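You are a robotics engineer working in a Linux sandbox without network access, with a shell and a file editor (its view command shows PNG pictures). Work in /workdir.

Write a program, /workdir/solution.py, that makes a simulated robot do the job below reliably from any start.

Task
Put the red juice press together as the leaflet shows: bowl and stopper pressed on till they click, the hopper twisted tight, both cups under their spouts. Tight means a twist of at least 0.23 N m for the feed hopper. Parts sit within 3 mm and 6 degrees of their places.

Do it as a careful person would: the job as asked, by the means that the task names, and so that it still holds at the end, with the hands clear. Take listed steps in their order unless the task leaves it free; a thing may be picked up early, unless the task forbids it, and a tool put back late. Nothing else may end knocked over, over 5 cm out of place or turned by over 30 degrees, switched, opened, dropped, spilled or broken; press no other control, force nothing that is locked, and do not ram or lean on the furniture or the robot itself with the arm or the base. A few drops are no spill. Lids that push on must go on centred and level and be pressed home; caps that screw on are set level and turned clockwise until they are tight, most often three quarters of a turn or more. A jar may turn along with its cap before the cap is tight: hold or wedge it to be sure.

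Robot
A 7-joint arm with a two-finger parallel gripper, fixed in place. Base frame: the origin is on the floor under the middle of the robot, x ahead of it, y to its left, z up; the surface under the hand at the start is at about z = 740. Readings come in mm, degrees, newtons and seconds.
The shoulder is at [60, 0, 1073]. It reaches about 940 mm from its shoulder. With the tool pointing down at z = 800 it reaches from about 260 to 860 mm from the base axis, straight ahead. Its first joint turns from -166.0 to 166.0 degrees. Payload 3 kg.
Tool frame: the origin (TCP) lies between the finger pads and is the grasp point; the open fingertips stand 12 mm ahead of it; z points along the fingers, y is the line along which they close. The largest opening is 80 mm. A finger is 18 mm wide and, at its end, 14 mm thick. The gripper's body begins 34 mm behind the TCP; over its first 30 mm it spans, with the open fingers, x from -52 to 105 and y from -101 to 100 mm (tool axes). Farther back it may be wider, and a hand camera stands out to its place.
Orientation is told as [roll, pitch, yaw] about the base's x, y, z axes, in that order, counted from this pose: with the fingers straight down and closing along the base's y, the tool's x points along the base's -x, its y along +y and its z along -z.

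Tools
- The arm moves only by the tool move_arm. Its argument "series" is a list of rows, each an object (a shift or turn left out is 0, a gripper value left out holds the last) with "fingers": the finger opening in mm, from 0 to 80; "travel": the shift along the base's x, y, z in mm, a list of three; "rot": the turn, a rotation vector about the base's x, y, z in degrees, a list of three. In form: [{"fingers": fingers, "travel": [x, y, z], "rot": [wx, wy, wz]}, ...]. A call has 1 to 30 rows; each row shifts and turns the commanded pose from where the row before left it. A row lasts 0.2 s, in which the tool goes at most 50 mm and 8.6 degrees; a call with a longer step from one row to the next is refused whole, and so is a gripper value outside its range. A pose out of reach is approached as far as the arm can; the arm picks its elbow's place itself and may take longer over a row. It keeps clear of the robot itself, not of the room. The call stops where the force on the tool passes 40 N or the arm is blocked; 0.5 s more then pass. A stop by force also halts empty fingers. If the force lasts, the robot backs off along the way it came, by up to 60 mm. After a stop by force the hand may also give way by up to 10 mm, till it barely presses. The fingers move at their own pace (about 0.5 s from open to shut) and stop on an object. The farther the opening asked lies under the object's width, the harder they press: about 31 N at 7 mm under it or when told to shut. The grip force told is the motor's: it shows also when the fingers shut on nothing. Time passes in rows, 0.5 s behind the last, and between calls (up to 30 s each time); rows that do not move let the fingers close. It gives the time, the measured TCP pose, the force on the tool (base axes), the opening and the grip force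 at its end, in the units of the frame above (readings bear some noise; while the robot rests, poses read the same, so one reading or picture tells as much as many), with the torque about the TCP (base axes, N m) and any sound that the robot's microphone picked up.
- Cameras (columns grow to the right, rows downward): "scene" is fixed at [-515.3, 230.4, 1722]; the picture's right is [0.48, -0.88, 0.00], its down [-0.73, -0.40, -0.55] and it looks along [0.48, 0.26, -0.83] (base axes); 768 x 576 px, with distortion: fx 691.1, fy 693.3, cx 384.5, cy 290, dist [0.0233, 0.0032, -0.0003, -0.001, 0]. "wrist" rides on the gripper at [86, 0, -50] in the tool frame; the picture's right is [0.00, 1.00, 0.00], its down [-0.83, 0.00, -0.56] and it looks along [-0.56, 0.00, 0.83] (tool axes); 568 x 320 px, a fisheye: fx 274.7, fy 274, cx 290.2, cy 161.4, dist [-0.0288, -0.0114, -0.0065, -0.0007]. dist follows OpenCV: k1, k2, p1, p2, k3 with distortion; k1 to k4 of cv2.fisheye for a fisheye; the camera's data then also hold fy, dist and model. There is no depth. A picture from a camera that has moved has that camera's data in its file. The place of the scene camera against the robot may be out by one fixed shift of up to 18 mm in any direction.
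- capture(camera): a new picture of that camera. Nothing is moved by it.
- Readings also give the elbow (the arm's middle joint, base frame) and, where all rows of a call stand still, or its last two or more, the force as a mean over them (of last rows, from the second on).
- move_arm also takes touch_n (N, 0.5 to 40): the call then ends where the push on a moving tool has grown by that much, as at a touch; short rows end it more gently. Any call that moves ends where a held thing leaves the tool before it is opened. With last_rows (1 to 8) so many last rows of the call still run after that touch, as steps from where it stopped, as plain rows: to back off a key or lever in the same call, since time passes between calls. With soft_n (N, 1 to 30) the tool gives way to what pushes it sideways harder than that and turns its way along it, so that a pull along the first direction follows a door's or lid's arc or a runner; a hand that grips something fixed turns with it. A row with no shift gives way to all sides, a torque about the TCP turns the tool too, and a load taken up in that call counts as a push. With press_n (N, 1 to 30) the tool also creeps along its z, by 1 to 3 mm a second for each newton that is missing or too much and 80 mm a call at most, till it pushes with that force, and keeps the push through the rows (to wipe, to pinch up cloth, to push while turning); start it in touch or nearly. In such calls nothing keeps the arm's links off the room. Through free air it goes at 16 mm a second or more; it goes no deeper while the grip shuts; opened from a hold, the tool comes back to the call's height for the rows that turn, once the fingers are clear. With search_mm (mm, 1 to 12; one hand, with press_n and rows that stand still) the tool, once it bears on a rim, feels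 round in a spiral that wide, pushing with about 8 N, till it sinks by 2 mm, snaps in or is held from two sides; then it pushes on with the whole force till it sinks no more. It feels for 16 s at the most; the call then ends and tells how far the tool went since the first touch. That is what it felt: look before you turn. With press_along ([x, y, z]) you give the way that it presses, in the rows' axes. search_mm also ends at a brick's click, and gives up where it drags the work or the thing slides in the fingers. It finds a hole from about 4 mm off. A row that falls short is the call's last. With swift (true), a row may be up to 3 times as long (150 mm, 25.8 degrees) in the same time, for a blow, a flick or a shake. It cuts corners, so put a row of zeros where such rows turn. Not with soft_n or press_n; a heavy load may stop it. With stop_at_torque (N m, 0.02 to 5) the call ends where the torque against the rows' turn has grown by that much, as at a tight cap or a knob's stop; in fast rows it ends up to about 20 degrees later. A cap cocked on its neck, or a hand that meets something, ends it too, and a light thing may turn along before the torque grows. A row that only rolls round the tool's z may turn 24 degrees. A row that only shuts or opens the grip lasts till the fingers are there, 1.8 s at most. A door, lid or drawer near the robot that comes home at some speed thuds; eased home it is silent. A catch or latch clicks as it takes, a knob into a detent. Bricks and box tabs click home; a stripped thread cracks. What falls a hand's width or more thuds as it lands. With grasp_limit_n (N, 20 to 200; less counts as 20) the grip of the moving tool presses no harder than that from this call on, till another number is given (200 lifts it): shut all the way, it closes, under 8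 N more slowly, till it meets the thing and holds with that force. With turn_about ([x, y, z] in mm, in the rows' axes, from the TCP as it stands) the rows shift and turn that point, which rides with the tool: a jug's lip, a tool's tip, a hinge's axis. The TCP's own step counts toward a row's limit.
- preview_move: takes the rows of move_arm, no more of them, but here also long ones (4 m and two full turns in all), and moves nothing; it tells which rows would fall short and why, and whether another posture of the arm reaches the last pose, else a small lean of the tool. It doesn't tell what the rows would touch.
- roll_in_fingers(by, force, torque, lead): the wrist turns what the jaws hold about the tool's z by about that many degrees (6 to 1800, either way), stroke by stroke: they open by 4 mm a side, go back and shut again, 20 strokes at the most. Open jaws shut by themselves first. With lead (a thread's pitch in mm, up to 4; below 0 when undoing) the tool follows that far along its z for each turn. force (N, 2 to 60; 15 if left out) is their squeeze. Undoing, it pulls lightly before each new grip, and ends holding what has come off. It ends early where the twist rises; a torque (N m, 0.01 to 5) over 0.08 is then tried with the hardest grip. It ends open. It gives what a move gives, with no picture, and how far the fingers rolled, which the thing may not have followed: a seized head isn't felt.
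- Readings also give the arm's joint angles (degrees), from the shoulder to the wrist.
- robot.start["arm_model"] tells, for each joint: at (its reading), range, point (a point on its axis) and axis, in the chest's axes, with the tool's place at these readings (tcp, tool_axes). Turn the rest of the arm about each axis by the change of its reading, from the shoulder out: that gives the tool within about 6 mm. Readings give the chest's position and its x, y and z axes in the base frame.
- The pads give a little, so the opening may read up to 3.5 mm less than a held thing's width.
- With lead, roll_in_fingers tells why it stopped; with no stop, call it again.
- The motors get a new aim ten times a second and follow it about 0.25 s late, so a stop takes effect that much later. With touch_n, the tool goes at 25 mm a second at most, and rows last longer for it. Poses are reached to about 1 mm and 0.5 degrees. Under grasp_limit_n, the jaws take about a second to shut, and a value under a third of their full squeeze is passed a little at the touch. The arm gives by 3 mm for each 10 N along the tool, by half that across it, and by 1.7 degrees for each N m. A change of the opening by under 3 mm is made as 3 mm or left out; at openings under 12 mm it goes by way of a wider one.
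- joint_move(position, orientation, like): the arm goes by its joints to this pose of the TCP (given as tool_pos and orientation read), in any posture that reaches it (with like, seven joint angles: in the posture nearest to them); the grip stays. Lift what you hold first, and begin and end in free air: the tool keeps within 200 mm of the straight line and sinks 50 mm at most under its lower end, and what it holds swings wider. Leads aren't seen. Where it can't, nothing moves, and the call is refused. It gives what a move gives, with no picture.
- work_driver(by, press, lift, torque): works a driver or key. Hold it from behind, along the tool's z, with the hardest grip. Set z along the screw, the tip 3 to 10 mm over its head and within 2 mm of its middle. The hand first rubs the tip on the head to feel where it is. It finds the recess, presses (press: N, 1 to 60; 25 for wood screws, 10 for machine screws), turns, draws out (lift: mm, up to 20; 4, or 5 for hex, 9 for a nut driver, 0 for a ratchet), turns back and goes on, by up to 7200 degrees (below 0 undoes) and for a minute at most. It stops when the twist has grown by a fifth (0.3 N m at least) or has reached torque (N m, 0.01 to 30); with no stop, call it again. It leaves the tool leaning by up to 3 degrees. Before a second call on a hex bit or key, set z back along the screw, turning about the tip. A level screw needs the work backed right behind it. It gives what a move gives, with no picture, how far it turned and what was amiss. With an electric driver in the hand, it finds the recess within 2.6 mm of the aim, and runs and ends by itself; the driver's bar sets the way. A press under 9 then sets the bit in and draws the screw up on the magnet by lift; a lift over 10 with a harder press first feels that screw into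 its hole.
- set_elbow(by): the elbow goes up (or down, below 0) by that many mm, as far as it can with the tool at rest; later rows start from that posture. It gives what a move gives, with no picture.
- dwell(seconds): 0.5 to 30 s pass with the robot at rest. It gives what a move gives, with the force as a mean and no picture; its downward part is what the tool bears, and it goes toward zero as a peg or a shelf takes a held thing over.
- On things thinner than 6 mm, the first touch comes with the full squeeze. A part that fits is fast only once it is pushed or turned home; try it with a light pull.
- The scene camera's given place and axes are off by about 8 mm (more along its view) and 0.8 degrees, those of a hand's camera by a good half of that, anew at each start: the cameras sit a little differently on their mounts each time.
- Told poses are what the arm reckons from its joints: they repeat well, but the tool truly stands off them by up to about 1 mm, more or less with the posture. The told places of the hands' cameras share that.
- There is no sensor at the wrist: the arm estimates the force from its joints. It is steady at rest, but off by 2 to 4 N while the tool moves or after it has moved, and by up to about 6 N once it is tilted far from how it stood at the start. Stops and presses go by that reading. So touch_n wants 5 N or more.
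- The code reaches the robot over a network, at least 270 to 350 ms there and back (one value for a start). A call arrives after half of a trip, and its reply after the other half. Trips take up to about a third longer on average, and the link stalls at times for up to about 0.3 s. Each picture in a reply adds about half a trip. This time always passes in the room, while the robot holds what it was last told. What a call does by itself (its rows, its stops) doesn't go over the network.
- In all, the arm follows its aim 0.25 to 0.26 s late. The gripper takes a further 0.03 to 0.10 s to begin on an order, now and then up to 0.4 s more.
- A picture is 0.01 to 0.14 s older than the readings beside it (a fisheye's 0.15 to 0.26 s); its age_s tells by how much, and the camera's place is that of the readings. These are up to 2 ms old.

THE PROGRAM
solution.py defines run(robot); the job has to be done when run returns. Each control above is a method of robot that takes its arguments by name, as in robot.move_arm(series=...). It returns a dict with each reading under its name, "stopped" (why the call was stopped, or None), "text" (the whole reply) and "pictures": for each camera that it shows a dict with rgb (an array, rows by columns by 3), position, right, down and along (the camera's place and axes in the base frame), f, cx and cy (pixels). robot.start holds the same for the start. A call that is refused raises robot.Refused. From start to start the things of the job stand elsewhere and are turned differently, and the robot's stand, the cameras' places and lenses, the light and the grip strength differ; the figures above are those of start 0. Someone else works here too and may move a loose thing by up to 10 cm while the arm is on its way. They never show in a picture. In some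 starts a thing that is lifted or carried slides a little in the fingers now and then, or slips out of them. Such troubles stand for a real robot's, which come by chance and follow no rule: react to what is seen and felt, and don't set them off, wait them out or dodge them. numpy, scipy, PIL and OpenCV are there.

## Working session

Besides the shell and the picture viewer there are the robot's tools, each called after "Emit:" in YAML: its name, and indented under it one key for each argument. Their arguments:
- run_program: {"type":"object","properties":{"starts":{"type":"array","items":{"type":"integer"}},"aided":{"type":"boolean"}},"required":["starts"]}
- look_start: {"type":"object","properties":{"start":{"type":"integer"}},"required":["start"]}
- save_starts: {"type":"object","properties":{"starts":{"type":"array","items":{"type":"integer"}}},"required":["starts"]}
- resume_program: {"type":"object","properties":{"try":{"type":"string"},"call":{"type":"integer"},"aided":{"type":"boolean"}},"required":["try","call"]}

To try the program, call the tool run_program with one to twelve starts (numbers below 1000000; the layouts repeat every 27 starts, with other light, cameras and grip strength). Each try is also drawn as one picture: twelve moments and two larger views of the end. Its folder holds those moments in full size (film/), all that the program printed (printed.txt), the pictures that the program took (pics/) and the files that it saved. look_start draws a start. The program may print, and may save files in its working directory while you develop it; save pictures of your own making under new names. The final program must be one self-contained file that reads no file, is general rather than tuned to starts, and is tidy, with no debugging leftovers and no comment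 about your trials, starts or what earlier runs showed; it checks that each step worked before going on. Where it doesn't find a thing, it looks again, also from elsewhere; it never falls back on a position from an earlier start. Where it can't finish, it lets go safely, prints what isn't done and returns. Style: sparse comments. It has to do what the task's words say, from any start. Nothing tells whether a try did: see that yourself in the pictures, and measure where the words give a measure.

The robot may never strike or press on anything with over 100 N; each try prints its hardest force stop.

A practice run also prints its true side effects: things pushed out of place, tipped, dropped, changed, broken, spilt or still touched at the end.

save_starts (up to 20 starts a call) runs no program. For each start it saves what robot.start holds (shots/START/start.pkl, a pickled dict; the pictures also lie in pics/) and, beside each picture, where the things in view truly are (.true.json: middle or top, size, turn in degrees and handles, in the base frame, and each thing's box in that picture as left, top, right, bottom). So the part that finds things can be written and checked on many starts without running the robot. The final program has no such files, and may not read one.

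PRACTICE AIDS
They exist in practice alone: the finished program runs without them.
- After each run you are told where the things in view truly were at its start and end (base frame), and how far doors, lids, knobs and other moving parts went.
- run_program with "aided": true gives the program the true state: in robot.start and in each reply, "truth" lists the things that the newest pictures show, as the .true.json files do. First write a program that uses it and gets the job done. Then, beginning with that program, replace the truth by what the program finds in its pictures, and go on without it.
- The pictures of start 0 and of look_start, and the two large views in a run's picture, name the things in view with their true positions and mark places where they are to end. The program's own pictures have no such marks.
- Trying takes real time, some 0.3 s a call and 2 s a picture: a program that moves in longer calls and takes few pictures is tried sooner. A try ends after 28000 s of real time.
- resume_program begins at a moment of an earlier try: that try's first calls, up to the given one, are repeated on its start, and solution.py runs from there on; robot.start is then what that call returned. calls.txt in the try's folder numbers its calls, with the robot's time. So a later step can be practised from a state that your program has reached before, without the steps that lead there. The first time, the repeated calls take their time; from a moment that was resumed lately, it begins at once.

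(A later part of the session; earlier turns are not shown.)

```bash
cd /workdir && sed -n 860,1290p solution.py
```

```text
        if len(good):
            points = carry(np.float32(tools[good]), body)
            clear, beside = self.clearance(points, but, room + 14), self.arm_room(joints, but)
            out = np.maximum(self.outside(points[:, ::7]).max(1), self.outside(self.kinematics.links(joints)).max(1) + FOREARM_RADIUS)
            allowed = (clear > room) & (beside > 15) & (out < 165 + np.maximum(self.outside(tools[good, :3, 3]), 0))
            costs = ((lean[good] / 15) ** 2 + (room + 14 - clear) / 4 + (50 - beside) / 10 + np.maximum(12 - spare, 0) / 4
                     + np.maximum(out - 60, 0) / 12 + 3 * np.maximum(floor + 3.5 - lowest[good], 0))
            cost[good] = np.where(allowed, costs, np.inf)
        return cost

    def viewpoints(self, point, count, distance, body, subject=None, aside=0.0):
        """Tool poses from which the camera sees the point from different sides."""
        bearing, tools, costs = heading(point - self.kinematics.shoulder), [], []
        for yaw, lean, further in product(range(-90, 200, 30), (-14, 0, 14), (0, 60, 140)):
            R = tool_axes(bearing + yaw, lean)
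            sight = R @ unit(CAMERA[:3, 2] + [0, aside, 0])
            tools.append(pose(point - (distance + further) * sight - R @ CAMERA[:3, 3], R))
            costs.append(further / 35)
        tools = np.array(tools)
        eyes = carry(tools, CAMERA[None, :3, 3])
        sights = eyes[:, 0] - point
        costs = costs + self.judge(tools, body, floor=850, room=25) + np.where(self.outside(carry(tools, body[::7])).max(1) > 90, np.inf, 0)
        if subject:
            target = subject.middle + subject.shape.middle / 2
            costs += 7 * (self.clearance(target + (eyes - target) * np.linspace(0.1, 1, 40)[:, None], subject) < 4)
        chosen = []
        while len(chosen) < count and np.isfinite(costs).any():
            chosen.append(costs.argmin())
            costs += 8 * np.exp(-(between(sights, sights[chosen[-1]]) / 35) ** 2)
            costs[chosen[-1]] = np.inf
        return [tools[i] for i in sorted(chosen)]

    def detect(self, part, views, centre, reach, any_way_up=True, ruled_out=()):
        """The best match for the part within reach of the centre, as a score and a pose."""
        shape, shifts = part.plain, grid(80, 8)
        stances = [(0, 0)]
        if any_way_up:
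            stances += [(tilt, h) for tilt in (15, *part.rests) for h in range(0, 360, {15: 60, 180: 360}.get(tilt, 20))]
        tiles = grid(reach + 70, 160) + [*centre[:2], 745]
        tiles = tiles[apart(tiles[:, :2], self.kinematics.shoulder[:2]) < 1020]
        if not len(tiles):
            return 0.0, None
        places = (tiles[:, None] + shifts).reshape(-1, 3)
        scores = np.array([np.concatenate([scan(shape, shifted(shape.resting(*stance), tile), shifts, views, 3) for tile in tiles])
                           for stance in stances])
        scores[:, (apart(places[:, :2], centre[:2]) > reach) | ~self.is_free(part, places + shape.middle)] = 0
        for place in ruled_out:
            scores[:, apart(places[:, :2], place[:2]) < 30] = 0
        found, least = [(0.0, None)], max(0.55 * scores.max(), 0.04)
        for attempt in range(12):
            which, where = np.unravel_index((scores if attempt else scores[:1]).argmax(), scores.shape)
            if scores[which, where] > (least if attempt else 0.04) and (attempt < 5 or best_of(found)[0] < 0.15):
                scores[np.ix_(alike(stances, stances[which]), apart(places, places[where]) < 30)] = 0
                found.append(self.settle(part, views, places[where], *stances[which]))
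        score, T = best_of(found)
        if score and any_way_up:
            place = np.r_[carry(T, shape.middle)[:2], 745]
            scores = np.array([scan(shape, shifted(shape.resting(*stance), place), grid(12, 2) + UP * z, views, 2).max()
                               for stance in stances for z in (-4, 3)]).reshape(-1, 2).max(1)
            scores += [tilt % 180 == 0 for tilt, _ in stances]
            for _ in range(4):
                stance = stances[scores.argmax()]
                scores[alike(stances, stance)] = 0
                found.append(self.settle(part, views, place, *stance))
        return best_of(found)

    def is_free(self, part, places):
        """Where the middle of a loose part may be: not at the robot, inside another part or behind the leaflet."""
        free = np.hypot(*places[:, :2].T) > 290
        for other in self.parts:
            if other is not part and other.pose is not None:
                free &= apart(places, other.middle) > 0.55 * other.shape.size
        if self.leaflet.pose is not None:
            free &= (np.abs(carry(inverse(self.leaflet.pose), places)[:, :2] - [0, 80]) > [220, 170]).any(1)
        return free

    def plausible(self, part, T):
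        """How far a match there is believed."""
        middle, skin = carry(T, part.plain.middle), carry(T, part.plain.skin[::5])
        sunk = skin[:, 2].min() < TABLE - 8 or MOTOR.distance(carry(inverse(self.motor.pose), skin)).min() < -4
        if sunk or not self.is_free(part, middle[None])[0]:
            return 0.0
        return 0.6 if apart(middle[:2], self.motor.middle[:2]) < 100 else 1.0

    def settle(self, part, views, place, tilt, towards):
        """The score and the exact pose of a part that lies about so."""
        shape, tilt = part.plain, tilt * (tilt > 30)
        if tilt % 180:
            stances = [(tilt + more, towards + by, z) for more, by, z in product((-7, 0, 7), (-10, 0, 10), (TABLE, BOARD))]
        else:
            stances = [(tilt, 0, TABLE), (tilt, 0, BOARD)]
            stances += [(tilt + more, h, TABLE) for more in (8, 17) if more > shape.least_tilt for h in range(0, 360, 45)]
        _, T = best_match(shape, [shifted(shape.resting(t, h), [*place[:2], z]) for t, h, z in stances], grid(12, 3), views, 2)
        T, quality = self.refine(part, self.spin(part, T, views), nearest_views(views, place, 6))
        # The head of an upturned stopper alone passes for an upright one; an upright bowl passes for an upturned one.
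        weight = {STOPPER: 2.9, PLAIN_BOWL: 1.6}.get(shape, 2) if T[2, 2] < -0.9 else 2
        score = max(match(either, T, views) for either in {shape, part.shape})
        return weight * quality * score * self.plausible(part, T), T

    @staticmethod
    def spin(part, T, views):
        """Finds the turn round its own axis of a part that is not round."""
        if part.shape.is_round:
            return T
        return best_match(part.shape, [T @ pose(axes=rz(yaw)) for yaw in range(0, 360, 10)], grid(3, 3), views, 2)[1]

    def detect_on_press(self, part, views):
        """The score and the pose of the part in its seat or, if that matches clearly better, cocked or caught above it."""
        seat, middle = self.seat(part), pose(part.plain.middle)
        cocked = [seat @ middle @ pose(axes=turn(polar(tilt, towards))) @ inverse(middle)
                  for tilt, towards in [(0, 0), *product((10, 22), range(0, 360, 45))]]
        shifts = np.vstack([grid(12, 3) + UP * z for z in range(3, part.entry + 16, 3)])
        found = []
        for T, play, weight in ((seat, 1, 1), (best_match(part.plain, cocked, shifts, views, 2)[1], 3, 0.7)):
            T, quality = fit(part.shape, self.spin(part, T, views), views, [play] * 5 + [0 if part.shape.is_round else 5], (4, 3))
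            if part.is_keyed:
                T, quality = fit_turn(part.shape, T, views)
            found.append((2 * weight * quality * match(part.shape, T, views), T))
        return best_of(found)

    def is_seated(self, part, T):
        off = inverse(self.seat(part)) @ T
        shift = carry(off, part.shape.middle) - part.shape.middle
        return (np.hypot(*shift[:2]) < 3 and abs(shift[2]) < (5.5 if part.shape is HOPPER else 3.5) and between(off[:3, 2], UP) < 5
                and not (part.is_keyed and abs(heading(off[:3, 0])) > 4))

    @staticmethod
    def refine(part, T, views, reaches=(6, 3)):
        """Fits a loose part; one that is nearly level is taken to stand flat on the table or a board."""
        shape, twist = part.shape, 0 if part.shape.is_round else 5
        T, quality = fit(shape, T, views, [3, 3, 3, 4, 4, twist], reaches, frame=T[:3, :3])
        if part.is_keyed:
            T, quality = fit_turn(shape, T, views)
        up = UP * np.sign(T[2, 2])
        if between(T[:3, 2], up) < shape.least_tilt:
            axes, middle = turn(swing(T[:3, 2], up)) @ T[:3, :3], carry(T, shape.middle)
            level = TABLE if middle[2] - shape.middle[2] < (TABLE + BOARD) / 2 - 1 else BOARD
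            if abs(middle[2] - shape.middle[2] - level) < 6:
                middle[2] = level + shape.middle[2]
            return fit(shape, pose(middle - axes @ shape.middle, axes), views, [3, 3, 0.3, 0, 0, twist], (3, 3))
        return T, quality

    def plan(self, part, goals, rise, steepest=180):
        """A grip, the tool's pose on the part and one of the goals, such that it can be taken and put there."""
        yaws = heading(part.pose[2, :3]) + np.arange(0, 360, 15)
        holds = [(grip, lean, yaw) for grip, lean in part.holds if abs(lean) <= steepest for yaw in yaws]
        grasps = np.array([pose(axes=rz(yaw)) @ grip.grasp(lean) for grip, lean, yaw in holds])
        costs = np.array([grip.cost + (min(abs(lean), 45) / 20) ** 2 for grip, lean, _ in holds])
        tools = part.pose @ grasps
        for tool in part.failed_grasps:
            costs += 6 * (np.linalg.norm(turn_of(tools[:, :3, :3] @ tool[:3, :3].T), axis=1) < 25)
        for grip in part.grips:
            these = np.array([hold[0] is grip for hold in holds])
            costs[these] += self.judge(tools[these], hand_skin(grip.loose), part, carry(part.pose, part.shape.skin)[:, 2].min(), rise=120)
        order = [i for i in np.argsort(costs) if np.isfinite(costs[i])]
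        if not part.is_keyed:
            order = list({holds[i][:2]: i for i in reversed(order)}.values())
            order.sort(key=costs.__getitem__)
        best, batch = (np.inf, None), 240 // max(len(goals), 1)
        for first in range(0, len(order) * bool(goals), batch):
            some = order[first:first + batch]
            if costs[some[0]] + min(extra for _, extra in goals) + 1 > best[0]:
                break
            for grip in {holds[i][0] for i in some}:
                spins = {i: part.spin_for(grasps[i]) for i in some if holds[i][0] is grip}
                pairs = [(i, goal @ spin, extra) for i, spin in spins.items() for goal, extra in goals]
                totals = self.judge_places(part, grip, np.array([goal @ grasps[i] for i, goal, _ in pairs]), rise)
                totals += [costs[i] + extra for i, _, extra in pairs]
                i, goal, _ = pairs[totals.argmin()]
                best = min(best, (totals.min(), (grip, grasps[i], goal)), key=lambda entry: entry[0])
        return best[1]

    def judge_places(self, part, grip, tools, rise):
        tools = tools + np.outer([0, 0, 7 if part.shape is CAGE else 1, 0], [0, 0, 0, 1])
        return self.judge(tools, hand_skin(grip.loose), part, TABLE, rise=rise)

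    def seat_goals(self, part):
        return [(self.seat(part) @ pose(axes=rz(yaw)), 0.0) for yaw in range(0, 360, 360 if part.is_keyed else 15)]

    def seats_in_reach(self, motor):
        """Whether the hand gets at the seats beside the axis, in their turn, with the motor standing so."""
        trial = copy(self)
        trial.motor, trial.parts = copy(self.motor), []
        trial.motor.pose = motor
        for part in self.parts:
            if part.seat[:2, 3].any():
                grip = part.grips[0]
                grasps = [grip.grasp(lean) for hold, lean in part.holds if hold is grip and abs(lean) <= 35]
                tools = np.array([goal @ grasp for goal, _ in trial.seat_goals(part) for grasp in grasps])
                if not np.isfinite(trial.judge_places(part, grip, tools, part.entry + 40)).any():
                    return False
            trial.parts.append(copy(part))
            trial.parts[-1].pose = trial.seat(part)
        return True

    def free_places(self, part):
        """A few places on the table with room for the part, and their costs."""
        homes = np.array([p.home for p in self.parts if p.home is not None])[:, :2]
        edges = ConvexHull(np.vstack([homes, self.motor.middle[:2]])).equations
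        places = grid(700, 35)[:, :2] + self.motor.pose[:2, 3]
        places = np.vstack([homes, places[(places @ edges[:, :2].T + edges[:, 2]).max(1) < -45]])
        room = self.clearance(np.insert(places, 2, BOARD + 20, 1)[:, None], part, 160) - part.shape.size
        costs = np.where(room > 10, np.maximum(90 - room, 0) / 20 + apart(places[:, None], homes).min(1) / 40
                         + ((apart(places, self.kinematics.shoulder[:2]) - 580) / 130) ** 2, np.inf)
        for _ in range(4):
            if np.isfinite(costs).any():
                best = costs.argmin()
                yield np.r_[places[best], BOARD], costs[best]
                costs[apart(places, places[best]) < 80] = np.inf

    def rest_goals(self, part, tilt, short=0):
        """Poses on the table at that tilt, or so far short of it; a lying part should lie handy for being set up."""
        spots = [(pose(place, rz(h)), cost) for place, cost in self.free_places(part) for h in range(0, 360, 30)]
        onward = np.full(len(spots), 30.0 if tilt else 0.0)
        for grip, lean in part.holds:
            if tilt and spots and 40 <= lean <= 50 and not grip.inner:
                lying = [part.shape.resting(tilt, 0, yaw) @ grip.grasp(lean) for yaw in (0, 180)]
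                costs = self.judge(np.array([spot @ tool for spot, _ in spots for tool in lying]), hand_skin(grip.loose), part, TABLE + 6, 10, 120)
                onward = np.minimum(onward, costs.reshape(-1, 2).min(1))
        stances = [part.shape.resting(tilt + short, 0, yaw) for yaw in ((0, 180) if tilt + short else (0,))]
        return [(spot @ stance, cost + more) for (spot, cost), more in zip(spots, onward) for stance in stances]

    def plan_aside(self, part):
        """A plan for putting the part down, upright or as near to that as the hand can turn it in one go."""
        tilt = between(part.pose[:3, 2], UP)
        rests = [(0, share * part.shape.safe_tilt) for share in (0, 0.5, 1)]
        rests += [(rest, short) for rest in part.rests for short in (0, 12, 24) if rest + short < min(tilt + 15, 180)]
        return next(filter(None, (self.plan(part, self.rest_goals(part, *rest), 60) for rest in rests)), None)


# ---------------------------------------------------------------- the job

class Job:
    def __init__(self, robot):
        self.robot, self.arm, self.mount, self.cast = robot, Arm(robot), np.zeros(6), np.zeros(3)
        self.bench = Bench(self.arm.kinematics)
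        self.held, self.grip, self.in_hand, self.as_seen = None, None, None, None
        self.twists, self.squint = 0, 0.0

    # ------------------------------------------------------------ moving

    def body(self):
        """The hand and what it holds, as points in tool axes."""
        hand = hand_skin(round(self.arm.reply['opening']))
        return np.vstack([hand, np.float32(carry(self.in_hand, self.held.shape.skin))]) if self.held else hand

    def routes(self, goal):
        """Ways over everything, the lowest first: straight up, then round the shoulder to above the goal."""
        start, body, rises = self.arm.aim, self.body(), (0, 25, 55, 90, 130, 180, 240, 310)

        def is_clear(poses):
            points = carry(np.float32(poses), body)
            return (points[..., 2].min() > 850 and self.bench.clearance(points, self.held, 25).min() > 20
                    and self.bench.arm_room(self.arm.kinematics.solve(np.array(poses))[0], self.held).min() > 25)

        ups, downs = ([shifted(T, UP * rise) for rise in rises if is_clear([shifted(T, UP * rise)])] for T in (start, goal))
        for up, down in sorted(product(ups, downs), key=lambda ends: ends[0][2, 3] + ends[1][2, 3]):
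            if is_clear(self.arm.arc(up, down, 4)):
                yield [up, *self.arm.arc(up, down)]

    def way_to(self, goal, beyond=()):
        if not self.arm.is_at(self.arm.aim, 2):
            self.arm.sync(self.arm.tool)
        return next((way for way in islice(self.routes(goal), 3) if self.arm.can_follow([*way, goal, *beyond])), None)

    def follow(self, way, goal):
        arm, speed = self.arm, 25 if self.held else 40
        stopped = not arm.is_at(way[0], 2) and arm.move(way[0], speed=speed) or arm.move(*way[1:], speed=speed)
        if stopped or not arm.is_at(way[-1], 15):
            raise Trouble('the arm was stopped on its way')
        arm.raise_elbow()
        arm.sync(arm.tool)
        if way[-1][2, 3] - goal[2, 3] > 1 or not arm.is_at(goal, 3):
            if arm.move(goal, speed=10, touch_n=8):
                raise Trouble('something is in the way')
            arm.sync(arm.tool)
        if not arm.is_at(goal, 4):
            raise Trouble('the arm fell short')

    def travel(self, goal, beyond=()):
        """Goes to a pose in free air, in a posture from which the poses beyond are in reach."""
        way = self.way_to(goal, beyond)
        if way is None:
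            self.change_posture(goal)
            way = self.way_to(goal, beyond)
        if way is None:
            raise Trouble('the arm finds no way there')
        self.follow(way, goal)

    def best_tool(self, tools, opening, subject):
        costs = self.bench.judge(np.array(tools), hand_skin(opening), subject, rise=40)
        if not np.isfinite(costs).any():
            raise Trouble('the hand has no room')
        return tools[costs.argmin()]

    def change_posture(self, goal):
        arm = self.arm

        def high(T):
            place = arm.kinematics.shoulder + polar(np.clip(arm.distance(T[:3, 3]), 430, 600), arm.bearing(T[:3, 3]))
            return pose([*place[:2], 1130], T[:3, :3])

        arm.move(shifted(arm.aim, UP * np.clip(1090 - arm.aim[2, 3], 0, 300)))
        arm.move(high(arm.aim))
        if not arm.change_posture(high(goal), arm.kinematics.solve(high(goal)[None])[0][0]):
            arm.change_posture(high(goal))

    # ------------------------------------------------------------ looking

    def picture(self):
        view = View(self.arm.capture('wrist'), self.mount, self.arm.tool, self.arm.reply['opening'])
        view.colour -= self.cast
        return view

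    def look_at(self, point, count, distance, subject=None):
        tools = self.bench.viewpoints(point, count, distance, self.body(), subject, 0.6 if self.held else 0.0)
        views = []
        for tool in tools if self.arm.reply['joint angles'][6] > -45 else tools[::-1]:
            way = self.way_to(tool)
            if way is None:
                continue
            self.follow(way, tool)
            views.append(self.picture())
            if self.held:
                views[-1].mask(carry(views[-1].tool @ self.in_hand, self.held.shape.skin))
        if len(views) < min(2, len(tools)):
            for tool in tools[:2]:
                self.travel(tool)
                views.append(self.picture())
        return views

    def search_motor(self, views, near, reach):
        poses = [pose([*near[:2], TABLE], rz(yaw)) for yaw in range(0, 360, 10)]
        _, T = best_match(MOTOR, poses, grid(reach, 8), views, 4)
        return fit(MOTOR, T, views, [10, 10, 2, 0, 0, 6], (16, 8))

    def find_motor(self):
        arm, bench = self.arm, self.bench
        for swerve in (0, 35, -70, 35):
            if swerve:
                self.travel(turned(arm.aim, swerve, arm.kinematics.shoulder))
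            for spot in red_spots(arm.capture('scene'), 795)[:2]:
                bearing = arm.bearing(spot)
                bench.fence([spot + polar(260, bearing + side) for side in (-100, 100)])
                views = self.look_at(spot, 3, 330)
                T, quality = self.search_motor(views, spot, 130)
                if quality > 0.3:
                    bench.motor.pose = T
                    return views
        raise Trouble('the motor was not found')

    def find_leaflet(self, views):
        place = self.bench.motor.pose[:3, 3]
        bearing = self.arm.bearing(place)
        poses = [pose(tile + place + polar(250, bearing), rz(bearing + yaw)) for tile in grid(400, 180) for yaw in range(-150, -29, 6)]
        score, T = best_match(LEAFLET, poses, grid(90, 12), views, 5)
        if score > 0.06:
            self.bench.leaflet.pose = fit(LEAFLET, T, views, [15, 15, 1, 0, 0, 5], (16, 8))[0]

    def sweep(self):
        """Pictures of the table to either side of the motor."""
        place = self.bench.motor.pose[:3, 3]
        bearing = self.arm.bearing(place)
        return [view for side in (-98, 98) for view in self.look_at(place + polar(300, bearing + side, 40), 3, 360)]

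    def calibrate(self):
        """Finds the motor, the leaflet and how the camera sits on its mount; gives pictures of the whole table."""
        bench = self.bench
        for _ in range(3):
            self.mount[:] = 0
            views = self.find_motor()
            place = bench.motor.pose[:3, 3]
            bearing = self.arm.bearing(place)
            bench.fence([place + polar(radius, bearing + side) for radius, side in ((300, -100), (170, -30), (170, 30), (300, 100))])
            views += self.sweep()
            self.find_leaflet(views)
            views += self.look_at(place + UP * 55, 5, 240)
            bench.motor.pose, _ = fit(MOTOR, bench.motor.pose, views, [8, 8, 1.2, 0, 0, 4, 4, 4, 5, 0.6, 0.6, 0.6], (12, 8, 5, 3, 3))
            # The first and the last picture disagree if the motor was moved in between.
            if min(fit(MOTOR, bench.motor.pose, [view], [0] * 6, (3,))[1] for view in (views[0], views[-1])) > 0.33:
                break
        return views

    def survey(self):
        bench, views = self.bench, self.calibrate()
        place, self.cast = bench.motor.pose[:3, 3], colour_cast(bench.motor.pose, views)
        for view in views:
            view.colour -= self.cast
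            view.mask_fingers()
        for any_way_up, least in ((False, 0.12), (True, 0.08)):
            for part in sorted(bench.parts, key=lambda part: part.shape in (PULP_CUP, PUSHER, CAGE)):
                if part.pose is None:
                    score, T = bench.detect(part, views, place, 720, any_way_up)
                    if score > least:
                        part.pose, part.home = T, carry(T, part.shape.middle)
        homes = [part.home for part in bench.parts if part.home is not None]
        bench.fence(homes + [place + polar(110, angle) for angle in range(0, 360, 45)])

    def locate(self, part):
        """Finds a part exactly, on the table or on the press; gives the pictures that show it."""
        bench, ruled_out = self.bench, []
        if bench.is_on_press(part):
            views = self.examine(part)
            if part.pose is not None:
                return views
        for _ in range(4):
            if part.pose is None:
                self.search(part, ruled_out)
            expected = part.middle
            views = self.look_at(expected, 3, 150 if part.shape is STOPPER else 210, part)
            score, T = bench.detect(part, views, expected, 135)
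            part.pose = T if score > part.least_score else None
            if part.pose is None:
                ruled_out.append(expected)
                part.misses += 1
                part.lost_at = None if len(ruled_out) > 1 else expected
            elif apart(part.middle, expected) < 30:
                self.check_neighbours(part, views)
                return views
        raise Trouble('it was not found')

    def examine(self, part):
        """Looks for the part on the press, and whether it is properly in its seat."""
        bench = self.bench
        views = self.check_motor(3, part)
        score, T = bench.detect_on_press(part, views)
        part.seated = score > 0.03 and bench.is_seated(part, T) and (part.is_fast or not part.clicks)
        part.pose = bench.seat(part) if part.seated else T if score > 0.03 else None
        part.lost_at = bench.seat(part)[:3, 3]
        return views
```

```bash
cd /workdir && sed -n 1290,1681p solution.py
```

```text
    def search(self, part, ruled_out):
        bench = self.bench
        for centre, reach in [(part.lost_at, 260)] * (part.lost_at is not None) + [(bench.motor.middle, 760)]:
            if reach < 300:
                views = self.look_at(np.r_[centre[:2], 770], 4, 330)
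            else:
                views = self.sweep() + self.look_at(centre, 4, 330)
            score, part.pose = bench.detect(part, views, centre, reach, ruled_out=ruled_out)
            if score > 0.7 * part.least_score:
                return
        part.pose, part.misses = None, part.misses + 1
        raise Trouble('it was not found')

    def check_neighbours(self, part, views):
        for other in self.bench.parts:
            if other is part or other.seated or other.pose is None or apart(other.middle, part.middle) > 300:
                continue
            score = match(other.shape, other.pose, views)
            if score < 0.15:
                better, T = self.bench.detect(other, views, other.middle, 125, False)
                if better > max(0.12, 1.5 * score):
                    other.pose = T

    def check_motor(self, count=3, subject=None):
        """Looks at the press and follows it if it has moved."""
        bench = self.bench
        for _ in range(3):
            point = bench.motor.pose[:3, 3] + UP * 80
            views = self.look_at((point + subject.middle) / 2 if subject else point, count, 240, subject)
            T, quality = fit(MOTOR, bench.motor.pose, views, [2, 2, 0.3, 0, 0, 1], (6, 3, 3))
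            if quality > 0.35:
                bench.shift_motor(T)
                return views
            T, quality = self.search_motor(views, bench.motor.pose[:3, 3], 130)
            if quality > 0.3:
                bench.shift_motor(T)
        raise Trouble('the motor is not where it was')

    def inspect(self):
        """Measures how the part has slid or swung in the fingers since it was last seen there."""
        view, part = self.picture(), self.held
        tool = view.tool
        self.arm.sync(tool)
        expected, hinge = tool @ self.as_seen, (carry(tool, UP * self.grip.ahead), rz(heading(tool[:3, 1]) - 90))
        T, quality = fit(part.shape, expected, [view], [0.3, 0.15, 0.2, 0.1, 3 if part.shape is AUGER else 0.2, 0.3], (3, 3), *hinge)
        swings = 0.5 if part.shape is STOPPER else 4
        better, slid = best_of(fit(part.shape, shifted(expected, -UP * drop), [view], [play, 0.3, 4, 0.5, swings, 1], (24, 10, 4, 3), *hinge)[::-1]
                               for drop, play in ((0, 0.3), (12, 3)))
        seen = inverse(tool) @ (slid if better > max(0.25, 1.2 * quality + 0.02) else T)
        self.in_hand, self.as_seen = seen @ inverse(self.as_seen) @ self.in_hand, seen
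        view.mask(carry(tool @ seen, part.shape.skin))
        return view

    # ------------------------------------------------------------ handling

    def pick(self, part, grip, grasp, views):
        arm = self.arm
        arm.fingers(grip.loose)
        self.travel(backed(part.pose @ grasp, 45), [part.pose @ grasp])
        view = self.picture()
        arm.sync(view.tool)
        T, quality = fit(part.shape, part.pose, [view], [3, 3, 0.5, 0, 0, 0], (8, 3))
        if quality < 0.25 or apart(T[:3, 3], part.pose[:3, 3]) > 4:
            raise Trouble('it has moved')
        part.pose, _ = self.bench.refine(part, part.pose, views + [view], (3,))
        tool = part.pose @ grasp
        arm.move(backed(tool, 38), speed=5)
        blocked = arm.touch(tool[:3, 3], 5) and not arm.is_at(tool, 2.5)
        if not blocked:
            arm.fingers(grip.tight)
        if blocked or abs(arm.reply['opening'] - grip.width) > 3.5:
            arm.fingers(grip.loose)
            arm.move(backed(arm.aim, 45), speed=15)
            raise Trouble('the grasp did not take')
        self.held, self.grip, self.in_hand, arm.held_width = part, grip, inverse(grasp), arm.reply['opening']
        part.seated, part.misses = False, 0
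        view = self.picture()
        T, quality = fit(part.shape, view.tool @ self.in_hand, [view], [1, 0.5, 1, 0, 0, 0], (6, 3), frame=tool[:3, :3])
        self.as_seen = inverse(view.tool) @ T
        if part.shape is HOPPER:
            self.twists, self.squint = 0, np.clip(carry(self.as_seen, UP * grip.height)[1], -0.5, 0.5)
        if arm.move(shifted(arm.aim, UP * 25), speed=8):
            raise Trouble('it is caught')
        if arm.reply['opening'] > arm.held_width + 0.6:
            self.lower(part.pose)
            self.let_go()
            raise Trouble('it slides in the fingers')

    def let_go(self):
        arm, part = self.arm, self.held
        part.pose, self.held, arm.held_width = arm.tool @ self.in_hand, None, None
        arm.fingers(self.grip.loose)
        arm.sync(arm.tool)
        arm.move(backed(arm.aim, 45), speed=12)

    def height_over(self, goal):
        return (self.arm.tool @ self.in_hand)[2, 3] - goal[2, 3]

    def bring(self, goal, height):
        """Holds the part that high over the goal; gives the picture taken there."""
        self.travel(shifted(goal, UP * height) @ inverse(self.in_hand), [goal @ inverse(self.in_hand)])
        return self.inspect()

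    def square_up(self, goal, height):
        tool = goal @ inverse(self.in_hand)
        if not np.isfinite(self.bench.judge_places(self.held, self.grip, shifted(tool, UP * 4)[None], 0)[0]):
            raise Trouble('it has slid too far in the fingers')
        self.arm.move(shifted(tool, UP * height), speed=10)

    def lower(self, goal, force=6, least=-12):
        """Lowers the part till it touches, or to the least height; tells how high it is then over the goal."""
        place = self.arm.aim[:3, 3] - UP * ((self.arm.aim @ self.in_hand - goal)[2, 3] - least)
        self.arm.touch(place, 1 if self.held.clicks else 3, force)
        return self.height_over(goal)

    def set_down(self, goal):
        self.bring(goal, 30)
        self.square_up(goal, 25)
        self.lower(goal)
        self.let_go()

    def feel_in(self, goal):
        """Lowers the part to its seat; where it meets a rim, it is lifted and tried a little to the side."""
        arm, part, middle = self.arm, self.held, self.arm.aim
        # The hopper is let go just above its thread, which would otherwise jerk the bowl out of its catch.
        least = 5.8 if part.shape is HOPPER else -12
        allowed = {BOWL: 4.5, CAGE: 9, AUGER: 19, HOPPER: 7, PUSHER: 8, STOPPER: 4}.get(part.shape, 2.8)
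        allowed += 1.2 * (part.seat[2, 3] > 100 and not self.bowl_is_fast)
        height = self.lower(goal, 6, least)
        if height > allowed and arm.reply['stopped']:
            height = self.lower(goal, 10, least)
        for radius, angle in product((1.3, 2.6), (0, 180, 60, 240, 120, 300)):
            if height <= allowed or height < part.rim - 3 or (part.shape is STOPPER and arm.popped):
                break
            up = shifted(arm.aim, UP * 5)
            arm.move(up, pose([*(middle[:3, 3] + polar(radius, angle))[:2], up[2, 3]], middle[:3, :3]), speed=5)
            height = self.lower(goal, 9 if part.shape is STOPPER else 6, least)
        return height <= allowed

    def turn_onto_shaft(self, goal):
        arm = self.arm
        sense = 1 if arm.reply['joint angles'][6] > -45 else -1
        for angle in (24, 24, 24, -12, 12, -24, -24):
            height = self.height_over(goal)
            if height > 1.8:
                arm.twist(angle * sense * (1 if height > 10 else -0.4), (arm.aim @ self.in_hand)[:3, 3], 8, 0.3)
        arm.ease_off()
        return self.height_over(goal) < 2.8

    def insert(self, part, goal):
        """Brings the part in the hand to its seat, presses it till it clicks if it has a catch, and lets go of it."""
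        arm, bench = self.arm, self.bench
        offset = inverse(bench.motor.pose) @ goal
        for _ in range(2):
            view = self.bring(goal, part.entry + 25)
            T, quality = fit(MOTOR, bench.motor.pose, [view], [2, 2, 0.3, 0, 0, 1], (6, 3))
            if quality < 0.25 or apart(T[:3, 3], bench.motor.pose[:3, 3]) > 3:
                self.check_motor()
                goal = bench.motor.pose @ offset
                self.bring(goal, part.entry + 25)
            self.square_up(goal, part.entry + 15)
            snaps = arm.snaps
            arm.popped &= part.shape is not BOWL
            if self.feel_in(goal) and (part.shape is not AUGER or self.turn_onto_shaft(goal)):
                if part.clicks and arm.snaps == snaps and not arm.popped:
                    arm.press_home()
                self.let_go()
                if part.clicks:
                    part.is_fast = arm.snaps > snaps
                return
            arm.move(shifted(arm.aim, UP * (part.entry + 15 - self.height_over(goal))), speed=8)
            if part.shape is STOPPER and arm.popped:
                break
        raise Trouble('it does not go in')

    # ------------------------------------------------------------ making things fast

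    @property
    def bowl_is_fast(self):
        return self.bench.bowl.is_fast and not self.arm.popped

    def centre_fingers(self):
        """Shifts the open fingers till the hopper's tube is midway between them."""
        for _ in range(3):
            view = self.picture()
            T, _ = fit(HOPPER, self.bench.hopper.pose, [view], [1, 1, 1, 0, 0, 0], (4, 3))
            off = carry(inverse(view.tool) @ T, UP * 50)[1] - self.squint
            if abs(off) < 0.4:
                break
            self.arm.move(shifted(self.arm.aim, view.tool[:3, 1] * np.clip(0.8 * off, -1.5, 1.5)))

    @contextmanager
    def holding_hopper(self, angle):
        """Grips the hopper's tube so that it can be turned by that angle; gives its axis."""
        arm, hopper = self.arm, self.bench.hopper
        axis = hopper.pose[:3, 3]
        yaws = arm.bearing(axis) + 40 - angle / 2 + np.array([0] if abs(angle) > 100 else [0, -40, 40])
        tool = self.best_tool([pose(axis + UP * 55, tool_axes(yaw, lean)) for yaw in yaws for lean in range(-45, 46, 9)], 80, hopper)
        arm.fingers(80)
        self.travel(backed(tool, 50), [turned(tool, share * angle, axis) for share in (0, 0.5, 1)])
        view = self.picture()
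        arm.sync(view.tool)
        T, quality = fit(HOPPER, hopper.pose, [view], [1, 1, 2, 0, 0, 0], (6, 3))
        if quality < 0.3 or apart(T[:2, 3], axis[:2]) > 3:
            hopper.seated = False
            raise Trouble('the hopper is not on the bowl')
        tool = shifted(tool, (T[:3, 3] - axis) * [0.6, 0.6, 0])
        arm.move(backed(tool, 45))
        if arm.touch(tool[:3, 3], 5):
            arm.move(backed(tool, 50), speed=12)
            raise Trouble('the fingers do not go round the hopper')
        # A slight push from the side pops the bowl's catch, so the palm holds it down while the fingers shut.
        self.centre_fingers()
        axis = arm.aim[:3, 3]
        if arm.touch(axis - UP * 20, 2):
            arm.bear_down(18)
        for opening in (57, 54, 51, 48, 0):
            arm.fingers(opening)
        try:
            yield axis
        finally:
            arm.ease_off()
            arm.fingers(80)
            arm.move(backed(arm.aim, 65), speed=12)

    def measure_bowl(self):
        """The angle by which the bowl's spouts stand off from the cups; the stopper's seat follows that."""
        views, seat = self.check_motor(4), self.bench.seat(self.bench.bowl)
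        _, T = best_match(BOWL, [seat @ pose(axes=rz(yaw)) for yaw in range(-180, 180, 4)], np.zeros((1, 3)), views, 2)
        T, _ = fit(BOWL, fit_turn(BOWL, T, views)[0], views, [0.5, 0.5, 1, 0, 0, 4], (3,))
        skew = wrap(heading(T[:3, 0]) - heading(seat[:3, 0]))
        self.bench.stopper.seat[:2, 3] = rz(skew)[:2, :2] @ SOCKET
        return skew

    def secure_bowl(self):
        """Closes the bowl's catch anew: a lift by the hopper's thread cocks it, and it takes as the thread lets go."""
        arm, bench = self.arm, self.bench
        if bench.pusher.seated:
            self.put_aside(bench.pusher, self.examine(bench.pusher))
        angle, back = np.clip(-self.measure_bowl(), -60, 60), 110 if self.twists else 50
        bench.bowl.is_fast = bench.hopper.is_fast = False
        with self.holding_hopper(angle + back) as axis:
            if not self.twists:
                arm.twist(-40, axis, 5, 0.5)
            arm.pull_up(4)
            arm.move(*[turned(arm.aim, share * angle, axis) for share in np.linspace(0, 1, int(abs(angle) / 4) + 2)[1:]])
            arm.touch(arm.aim[:3, 3] + arm.pushing() * 25, 1, 9)
            arm.popped, snaps = False, arm.snaps
            arm.bear_down(27)
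            arm.twist(back, axis, 29, 2, 2)
        # Where no snap came, the thread may not be as was thought, so the other way is tried next.
        self.twists = int(arm.snaps == snaps and not self.twists)
        bench.bowl.is_fast = arm.snaps > snaps and abs(self.measure_bowl()) < 4

    def creep_tight(self, axis, torque):
        """Turns the hopper slowly onto its stop, which is only believed when it is met twice."""
        arm, stopped_at = self.arm, None
        for _ in range(7):
            if not arm.popped and arm.twist(-12, axis, 10, torque, 0.4):
                if stopped_at is not None and arm.is_at(stopped_at, 3):
                    return True
                stopped_at = arm.tool
        return False

    def tighten(self):
        with self.holding_hopper(-160) as axis:
            if self.bowl_is_fast:
                self.twists += 1
                if self.twists == 1:
                    self.arm.twist(-78, axis, 10, 0.5)
                self.bench.hopper.is_fast = self.creep_tight(axis, max(0.36 - 0.02 * self.twists, 0.28))

    # ------------------------------------------------------------ the steps

    def draw_motor_near(self):
        """Drags the motor by its shaft till all its seats are in reach."""
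        arm, bench, motor = self.arm, self.bench, self.bench.motor
        place = motor.pose[:3, 3]
        shifts = (polar(-length, arm.bearing(place) + side) for length in range(40, 161, 20) for side in (0, -25, 25))
        shift = next((by for by in shifts if bench.clearance(carry(motor.pose, MOTOR.skin)[None] + by, motor)[0] > 10
                      and bench.seats_in_reach(shifted(motor.pose, by - 20 * unit(by)))), None)
        if shift is None:
            raise Trouble('there is no room to draw it nearer')
        tool = self.best_tool([pose(place + UP * 116, tool_axes(arm.bearing(place), lean)) for lean in (0, 10, 20)], 35, motor)
        arm.fingers(35)
        self.travel(backed(tool, 40), [tool, shifted(tool, shift)])
        if not arm.touch(tool[:3, 3], 5):
            arm.fingers(0)
            if arm.reply['opening'] > 8:
                arm.move(shifted(tool, shift), speed=2)
                bench.shift_motor(shifted(motor.pose, (arm.tool - tool)[:3, 3] * [1, 1, 0]))
            arm.fingers(35)
        arm.move(backed(arm.aim, 50), speed=12)
        motor.pose, _ = self.search_motor(self.look_at(motor.middle, 3, 260), motor.pose[:3, 3], 24)
        self.check_motor(4)

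    def take(self, part, plan, views):
        grip, grasp, goal = plan
        part.failed_grasps.append(part.pose @ grasp)
        self.pick(part, grip, grasp, views)
        part.failed_grasps.pop()
        return goal

    def put_aside(self, part, views):
        plan = self.bench.plan_aside(part)
        if plan is None:
            raise Trouble('the hand cannot take it where it is')
        self.set_down(self.take(part, plan, views))

    def fit_part(self, part):
        """A part that cannot go straight to its seat is put down in a better way first."""
        if part.shape is STOPPER:
            self.measure_bowl()
        views = self.locate(part)
        if part.seated:
            return
        plan = self.bench.plan(part, self.bench.seat_goals(part), part.entry + 40, 35)
        if plan is None:
            return self.put_aside(part, views)
        self.insert(part, self.take(part, plan, views))
        self.examine(part)

    def empty_hand(self):
        arm, bench, part = self.arm, self.bench, self.held
        if arm.held_width is None:
            place = (arm.tool @ self.in_hand)[:3, 3]
            part.pose = bench.seat(part) if apart(place[:2], bench.seat(part)[:2, 3]) < 70 else None
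            part.lost_at, self.held = place, None
            arm.fingers(self.grip.loose)
            arm.note(self.robot.dwell(seconds=2))
            return
        for tilt in (0, *part.rests):
            goals = np.array([goal for goal, _ in bench.rest_goals(part, tilt)]).reshape(-1, 4, 4) @ part.spin_for(inverse(self.in_hand))
            costs = bench.judge_places(part, self.grip, goals @ inverse(self.in_hand), 60)
            if np.isfinite(costs).any():
                self.set_down(goals[costs.argmin()])
                self.check_motor()
                return
        raise Trouble('there is no place to put it down')

    def is_done(self, part):
        return part.seated and (self.bowl_is_fast if part.shape is BOWL else part.is_fast)

    def next_step(self):
        """What to do next, and to which part. A catch that opens under the inner parts is closed again by way of the hopper."""
        bench = self.bench
        if self.held:
            return self.held, self.empty_hand
        if bench.hopper.seated and not self.bowl_is_fast:
            return bench.bowl, self.secure_bowl
        if not any(part.seated for part in bench.parts) and not bench.seats_in_reach(bench.motor.pose):
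            return bench.motor, self.draw_motor_near
        for part in bench.parts:
            if not part.seated:
                return part, lambda: self.fit_part(part)
            if part is bench.hopper and not part.is_fast:
                return part, self.tighten
        return None, None

    def assemble(self):
        self.survey()
        tries = Counter()
        while True:
            part, step = self.next_step()
            if part is None or tries[part] > (20 if self.held else 16):
                return
            tries[part] += 1
            try:
                step()
            except (Trouble, self.robot.Refused) as trouble:
                print(f'{part.name}: {trouble}')

    def withdraw(self):
        """Leaves the hand empty and clear of everything."""
        arm = self.arm
        arm.held_width = None
        if self.held:
            self.lower(pose(UP * TABLE), least=0)
            self.let_go()
        arm.move(shifted(arm.aim, UP * max(1160 - arm.aim[2, 3], 0)), speed=15)


def run(robot):
    job = Job(robot)
    for stage in (job.assemble, job.withdraw):
        try:
            stage()
        except (Trouble, robot.Refused) as trouble:
            print(trouble)
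    left = [part.name for part in job.bench.parts if not job.is_done(part)]
    print('Not done: ' + ', '.join(left) if left else 'The juice press is assembled.')
```

View /workdir/runs/071_start326/film.png

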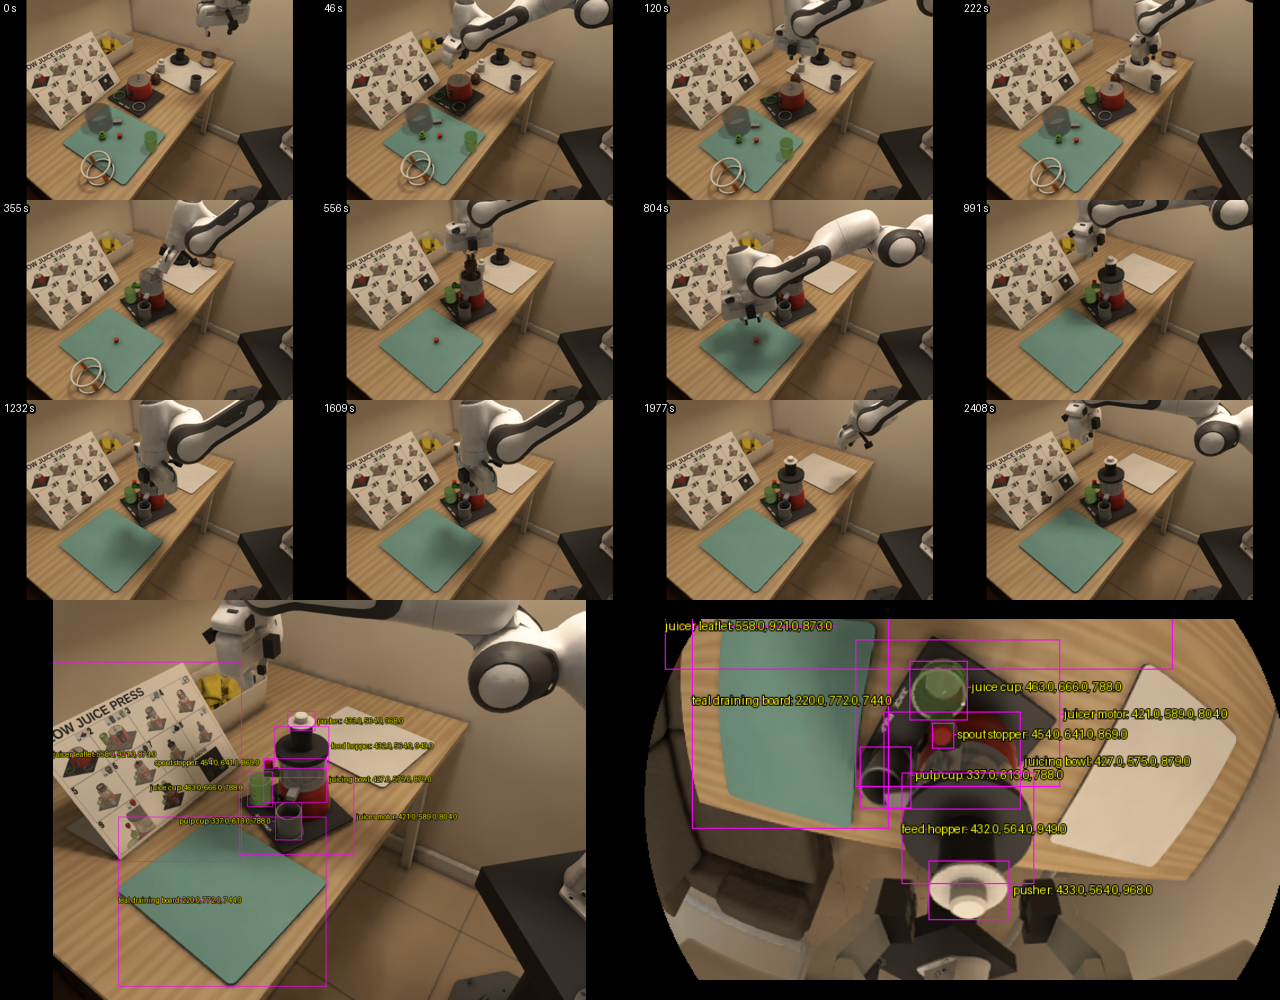

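```bash
cd /workdir && ls runs/071_start326 && ls runs/071_start326/pics | wc -l && ls runs/071_start326/pics | head -5 && ls runs/071_start326/pics | tail -5; ls runs/071_start320/pics | tail -8;  ls runs/071_start323/pics | tail -8; awk 'NR>=380 && NR<=560' runs/071_start326/calls.txt | tr '\n' ';' | cut -c1-6000
```

```text
calls.txt
film
film.png
pics
printed.txt
solution.py
810
000_scene.json
000_scene.png
000_wrist.json
000_wrist.png
001_scene.json
989_wrist.png
992_wrist.json
992_wrist.png
995_wrist.json
995_wrist.png
539_wrist.json
539_wrist.png
552_wrist.json
552_wrist.png
555_wrist.json
555_wrist.png
558_wrist.json
558_wrist.png
471_wrist.json
471_wrist.png
484_wrist.json
484_wrist.png
487_wrist.json
487_wrist.png
490_wrist.json
490_wrist.png
380 643.7 s preview_move;381 650.5 s move_arm;382 652.0 s set_elbow;383 652.3 s capture;384 653.5 s move_arm;385 656.4 s move_arm;386 656.7 s capture;387 659.5 s move_arm;388 660.7 s move_arm;389 662.0 s move_arm;390 663.2 s move_arm;391 664.2 s move_arm;392 665.4 s move_arm;393 666.5 s move_arm;394 667.5 s move_arm;395 669.1 s move_arm;396 670.1 s move_arm;397 671.3 s move_arm;398 677.7 s move_arm;399 686.1 s move_arm;400 688.1 s move_arm;401 689.7 s move_arm;402 690.9 s move_arm;403 692.9 s move_arm;404 693.4 s preview_move;405 694.6 s move_arm;406 698.8 s move_arm;407 699.1 s capture;408 699.7 s preview_move;409 703.9 s move_arm;410 704.2 s capture;411 704.8 s preview_move;412 708.0 s move_arm;413 708.4 s capture;414 712.6 s move_arm;415 713.1 s preview_move;416 718.9 s move_arm;417 719.2 s capture;418 720.8 s move_arm;419 723.2 s move_arm;420 724.4 s move_arm;421 725.5 s move_arm;422 725.8 s capture;423 727.6 s move_arm;424 728.1 s preview_move;425 729.7 s move_arm;426 735.6 s move_arm;427 738.6 s move_arm;428 738.9 s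 capture;429 740.5 s move_arm;430 747.0 s move_arm;431 748.0 s move_arm;432 749.6 s move_arm;433 750.2 s preview_move;434 752.6 s move_arm;435 752.9 s capture;436 753.5 s preview_move;437 756.8 s move_arm;438 757.1 s capture;439 757.7 s preview_move;440 761.1 s move_arm;441 761.5 s capture;442 763.0 s preview_move;443 764.2 s move_arm;444 764.6 s capture;445 765.1 s preview_move;446 768.4 s move_arm;447 768.7 s capture;448 769.3 s preview_move;449 772.6 s move_arm;450 772.9 s capture;451 773.5 s preview_move;452 776.7 s move_arm;453 777.0 s capture;454 778.9 s preview_move;455 779.9 s move_arm;456 782.7 s move_arm;457 784.6 s move_arm;458 785.0 s capture;459 785.6 s preview_move;460 788.8 s move_arm;461 789.2 s capture;462 789.8 s preview_move;463 793.1 s move_arm;464 793.5 s capture;465 797.6 s move_arm;466 798.1 s preview_move;467 803.7 s move_arm;468 806.8 s move_arm;469 807.2 s capture;470 808.6 s move_arm;471 811.1 s move_arm;472 812.3 s move_arm;473 813.3 s move_arm;474 813.6 s capture;475 815.4 s move_arm;476 815.9 s preview_move;477 816.2 s preview_move;478 818.3 s move_arm;479 821.9 s move_arm;480 826.4 s move_arm;481 826.6 s capture;482 828.0 s move_arm;483 833.8 s move_arm;484 835.1 s move_arm;485 836.3 s move_arm;486 837.5 s move_arm;487 838.8 s move_arm;488 840.0 s move_arm;489 841.2 s move_arm;490 842.5 s move_arm;491 843.5 s move_arm;492 845.4 s move_arm;493 846.6 s move_arm;494 848.2 s move_arm;495 848.8 s preview_move;496 850.0 s move_arm;497 851.4 s move_arm;498 851.7 s capture;499 852.3 s preview_move;500 855.6 s move_arm;501 856.0 s capture;502 856.8 s preview_move;503 858.0 s move_arm;504 862.8 s move_arm;505 867.2 s move_arm;506 867.6 s capture;507 869.0 s preview_move;508 870.7 s move_arm;509 871.0 s capture;510 871.6 s preview_move;511 874.9 s move_arm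;512 875.3 s capture;513 875.9 s preview_move;514 879.1 s move_arm;515 879.5 s capture;516 880.1 s preview_move;517 883.3 s move_arm;518 883.7 s capture;519 885.4 s preview_move;520 887.0 s move_arm;521 887.3 s capture;522 887.9 s preview_move;523 890.3 s move_arm;524 890.6 s capture;525 891.2 s preview_move;526 897.3 s move_arm;527 897.6 s capture;528 899.9 s preview_move;529 901.1 s move_arm;530 901.5 s capture;531 902.1 s preview_move;532 904.6 s move_arm;533 905.0 s capture;534 905.7 s preview_move;535 906.9 s move_arm;536 911.0 s move_arm;537 915.4 s move_arm;538 915.7 s capture;539 916.3 s preview_move;540 919.5 s move_arm;541 919.8 s capture;542 923.3 s preview_move;543 927.3 s move_arm;544 927.6 s capture;545 928.2 s preview_move;546 931.6 s move_arm;547 931.9 s capture;548 932.5 s preview_move;549 935.9 s move_arm;550 936.2 s capture;551 936.8 s preview_move;552 940.8 s move_arm;553 942.7 s move_arm;554 943.0 s capture;555 943.5 s preview_move;556 947.5 s move_arm;557 947.9 s capture;558 948.4 s preview_move;559 951.8 s move_arm;560 952.1 s capture;
```

```bash
cd /workdir && python3 -c "
import cv2, numpy as np
d='runs/071_start326/pics/'
ims=[cv2.imread(d+f'{n}_wrist.png') for n in (481,498,501,506,509,512)]
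for im,n in zip(ims,(481,498,501,506,509,512)): cv2.putText(im,str(n),(5,20),0,0.7,(0,255,255),2)
cv2.imwrite('/tmp/a326.png',np.vstack([np.hstack(ims[i:i+2]) for i in (0,2,4)]))
ims=[cv2.imread(f'runs/071_start{s}/pics/{n}_wrist.png') for s,n in ((320,552),(323,484),(320,555),(323,487),(320,558),(323,490))]
cv2.imwrite('/tmp/a320.png',np.vstack([np.hstack(ims[i:i+2]) for i in (0,2,4)]))
"; ls runs/071_start326/pics | grep wrist.png | sort -n | awk -F_ '$1>470 && $1<600 {printf "%s ", $1}'; cat runs/071_start326/printed.txt | head
```

```text
474 481 484 487 491 494 497 500 505 508 511 517 522 529 547 550 555 558 561 564 567 570 573 577 580 583 588 591 594 597 stopper: it was not found
stopper: it was not found
stopper: it was not found
stopper: it was not found
stopper: it was not found
stopper: it was not found
stopper: it was not found
stopper: it was not found
stopper: it was not found
stopper: it was not found[ WARN:0@0.013] global loadsave.cpp:275 findDecoder imread_('runs/071_start326/pics/498_wrist.png'): can't open/read file: check file path/integrity
[ WARN:0@0.013] global loadsave.cpp:275 findDecoder imread_('runs/071_start326/pics/501_wrist.png'): can't open/read file: check file path/integrity
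[ WARN:0@0.013] global loadsave.cpp:275 findDecoder imread_('runs/071_start326/pics/506_wrist.png'): can't open/read file: check file path/integrity
[ WARN:0@0.013] global loadsave.cpp:275 findDecoder imread_('runs/071_start326/pics/509_wrist.png'): can't open/read file: check file path/integrity
[ WARN:0@0.013] global loadsave.cpp:275 findDecoder imread_('runs/071_start326/pics/512_wrist.png'): can't open/read file: check file path/integrity
Traceback (most recent call last):
  File "<string>", line 6, in <module>
    cv2.imwrite('/tmp/a326.png',np.vstack([np.hstack(ims[i:i+2]) for i in (0,2,4)]))
                                           ~~~~~~~~~^^^^^^^^^^^^
ValueError: all the input arrays must have same number of dimensions, but the array at index 0 has 3 dimension(s) and the array at index 1 has 1 dimension(s)
```

```bash
cd /workdir && cat runs/071_start326/pics/529_wrist.json; echo; python3 -c "
import cv2, numpy as np
d='runs/071_start326/pics/'
N=(529,547,550,555,558,561)
ims=[cv2.imread(d+f'{n}_wrist.png') for n in N]
for im,n in zip(ims,N): cv2.putText(im,str(n),(5,20),0,0.7,(0,255,255),2)
cv2.imwrite('/tmp/a326.png',np.vstack([np.hstack(ims[i:i+2]) for i in (0,2,4)]))
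ims=[cv2.imread(f'runs/071_start{s}/pics/{n}_wrist.png') for s,n in ((320,552),(323,484),(320,555),(323,487),(320,558),(323,490))]
cv2.imwrite('/tmp/a320.png',np.vstack([np.hstack(ims[i:i+2]) for i in (0,2,4)]))
"
```

```text
{"position": [491.9, 726.7, 944.1], "right": [0.9267, -0.3757, 0.0009], "down": [-0.2698, -0.6637, 0.6976], "along": [-0.2615, -0.6467, -0.7164], "f": 274.7, "cx": 290.2, "cy": 161.4, "fy": 274.0, "dist": [-0.0288, -0.0114, -0.0065, -0.0007], "model": "fisheye", "age_s": 0.209}
```

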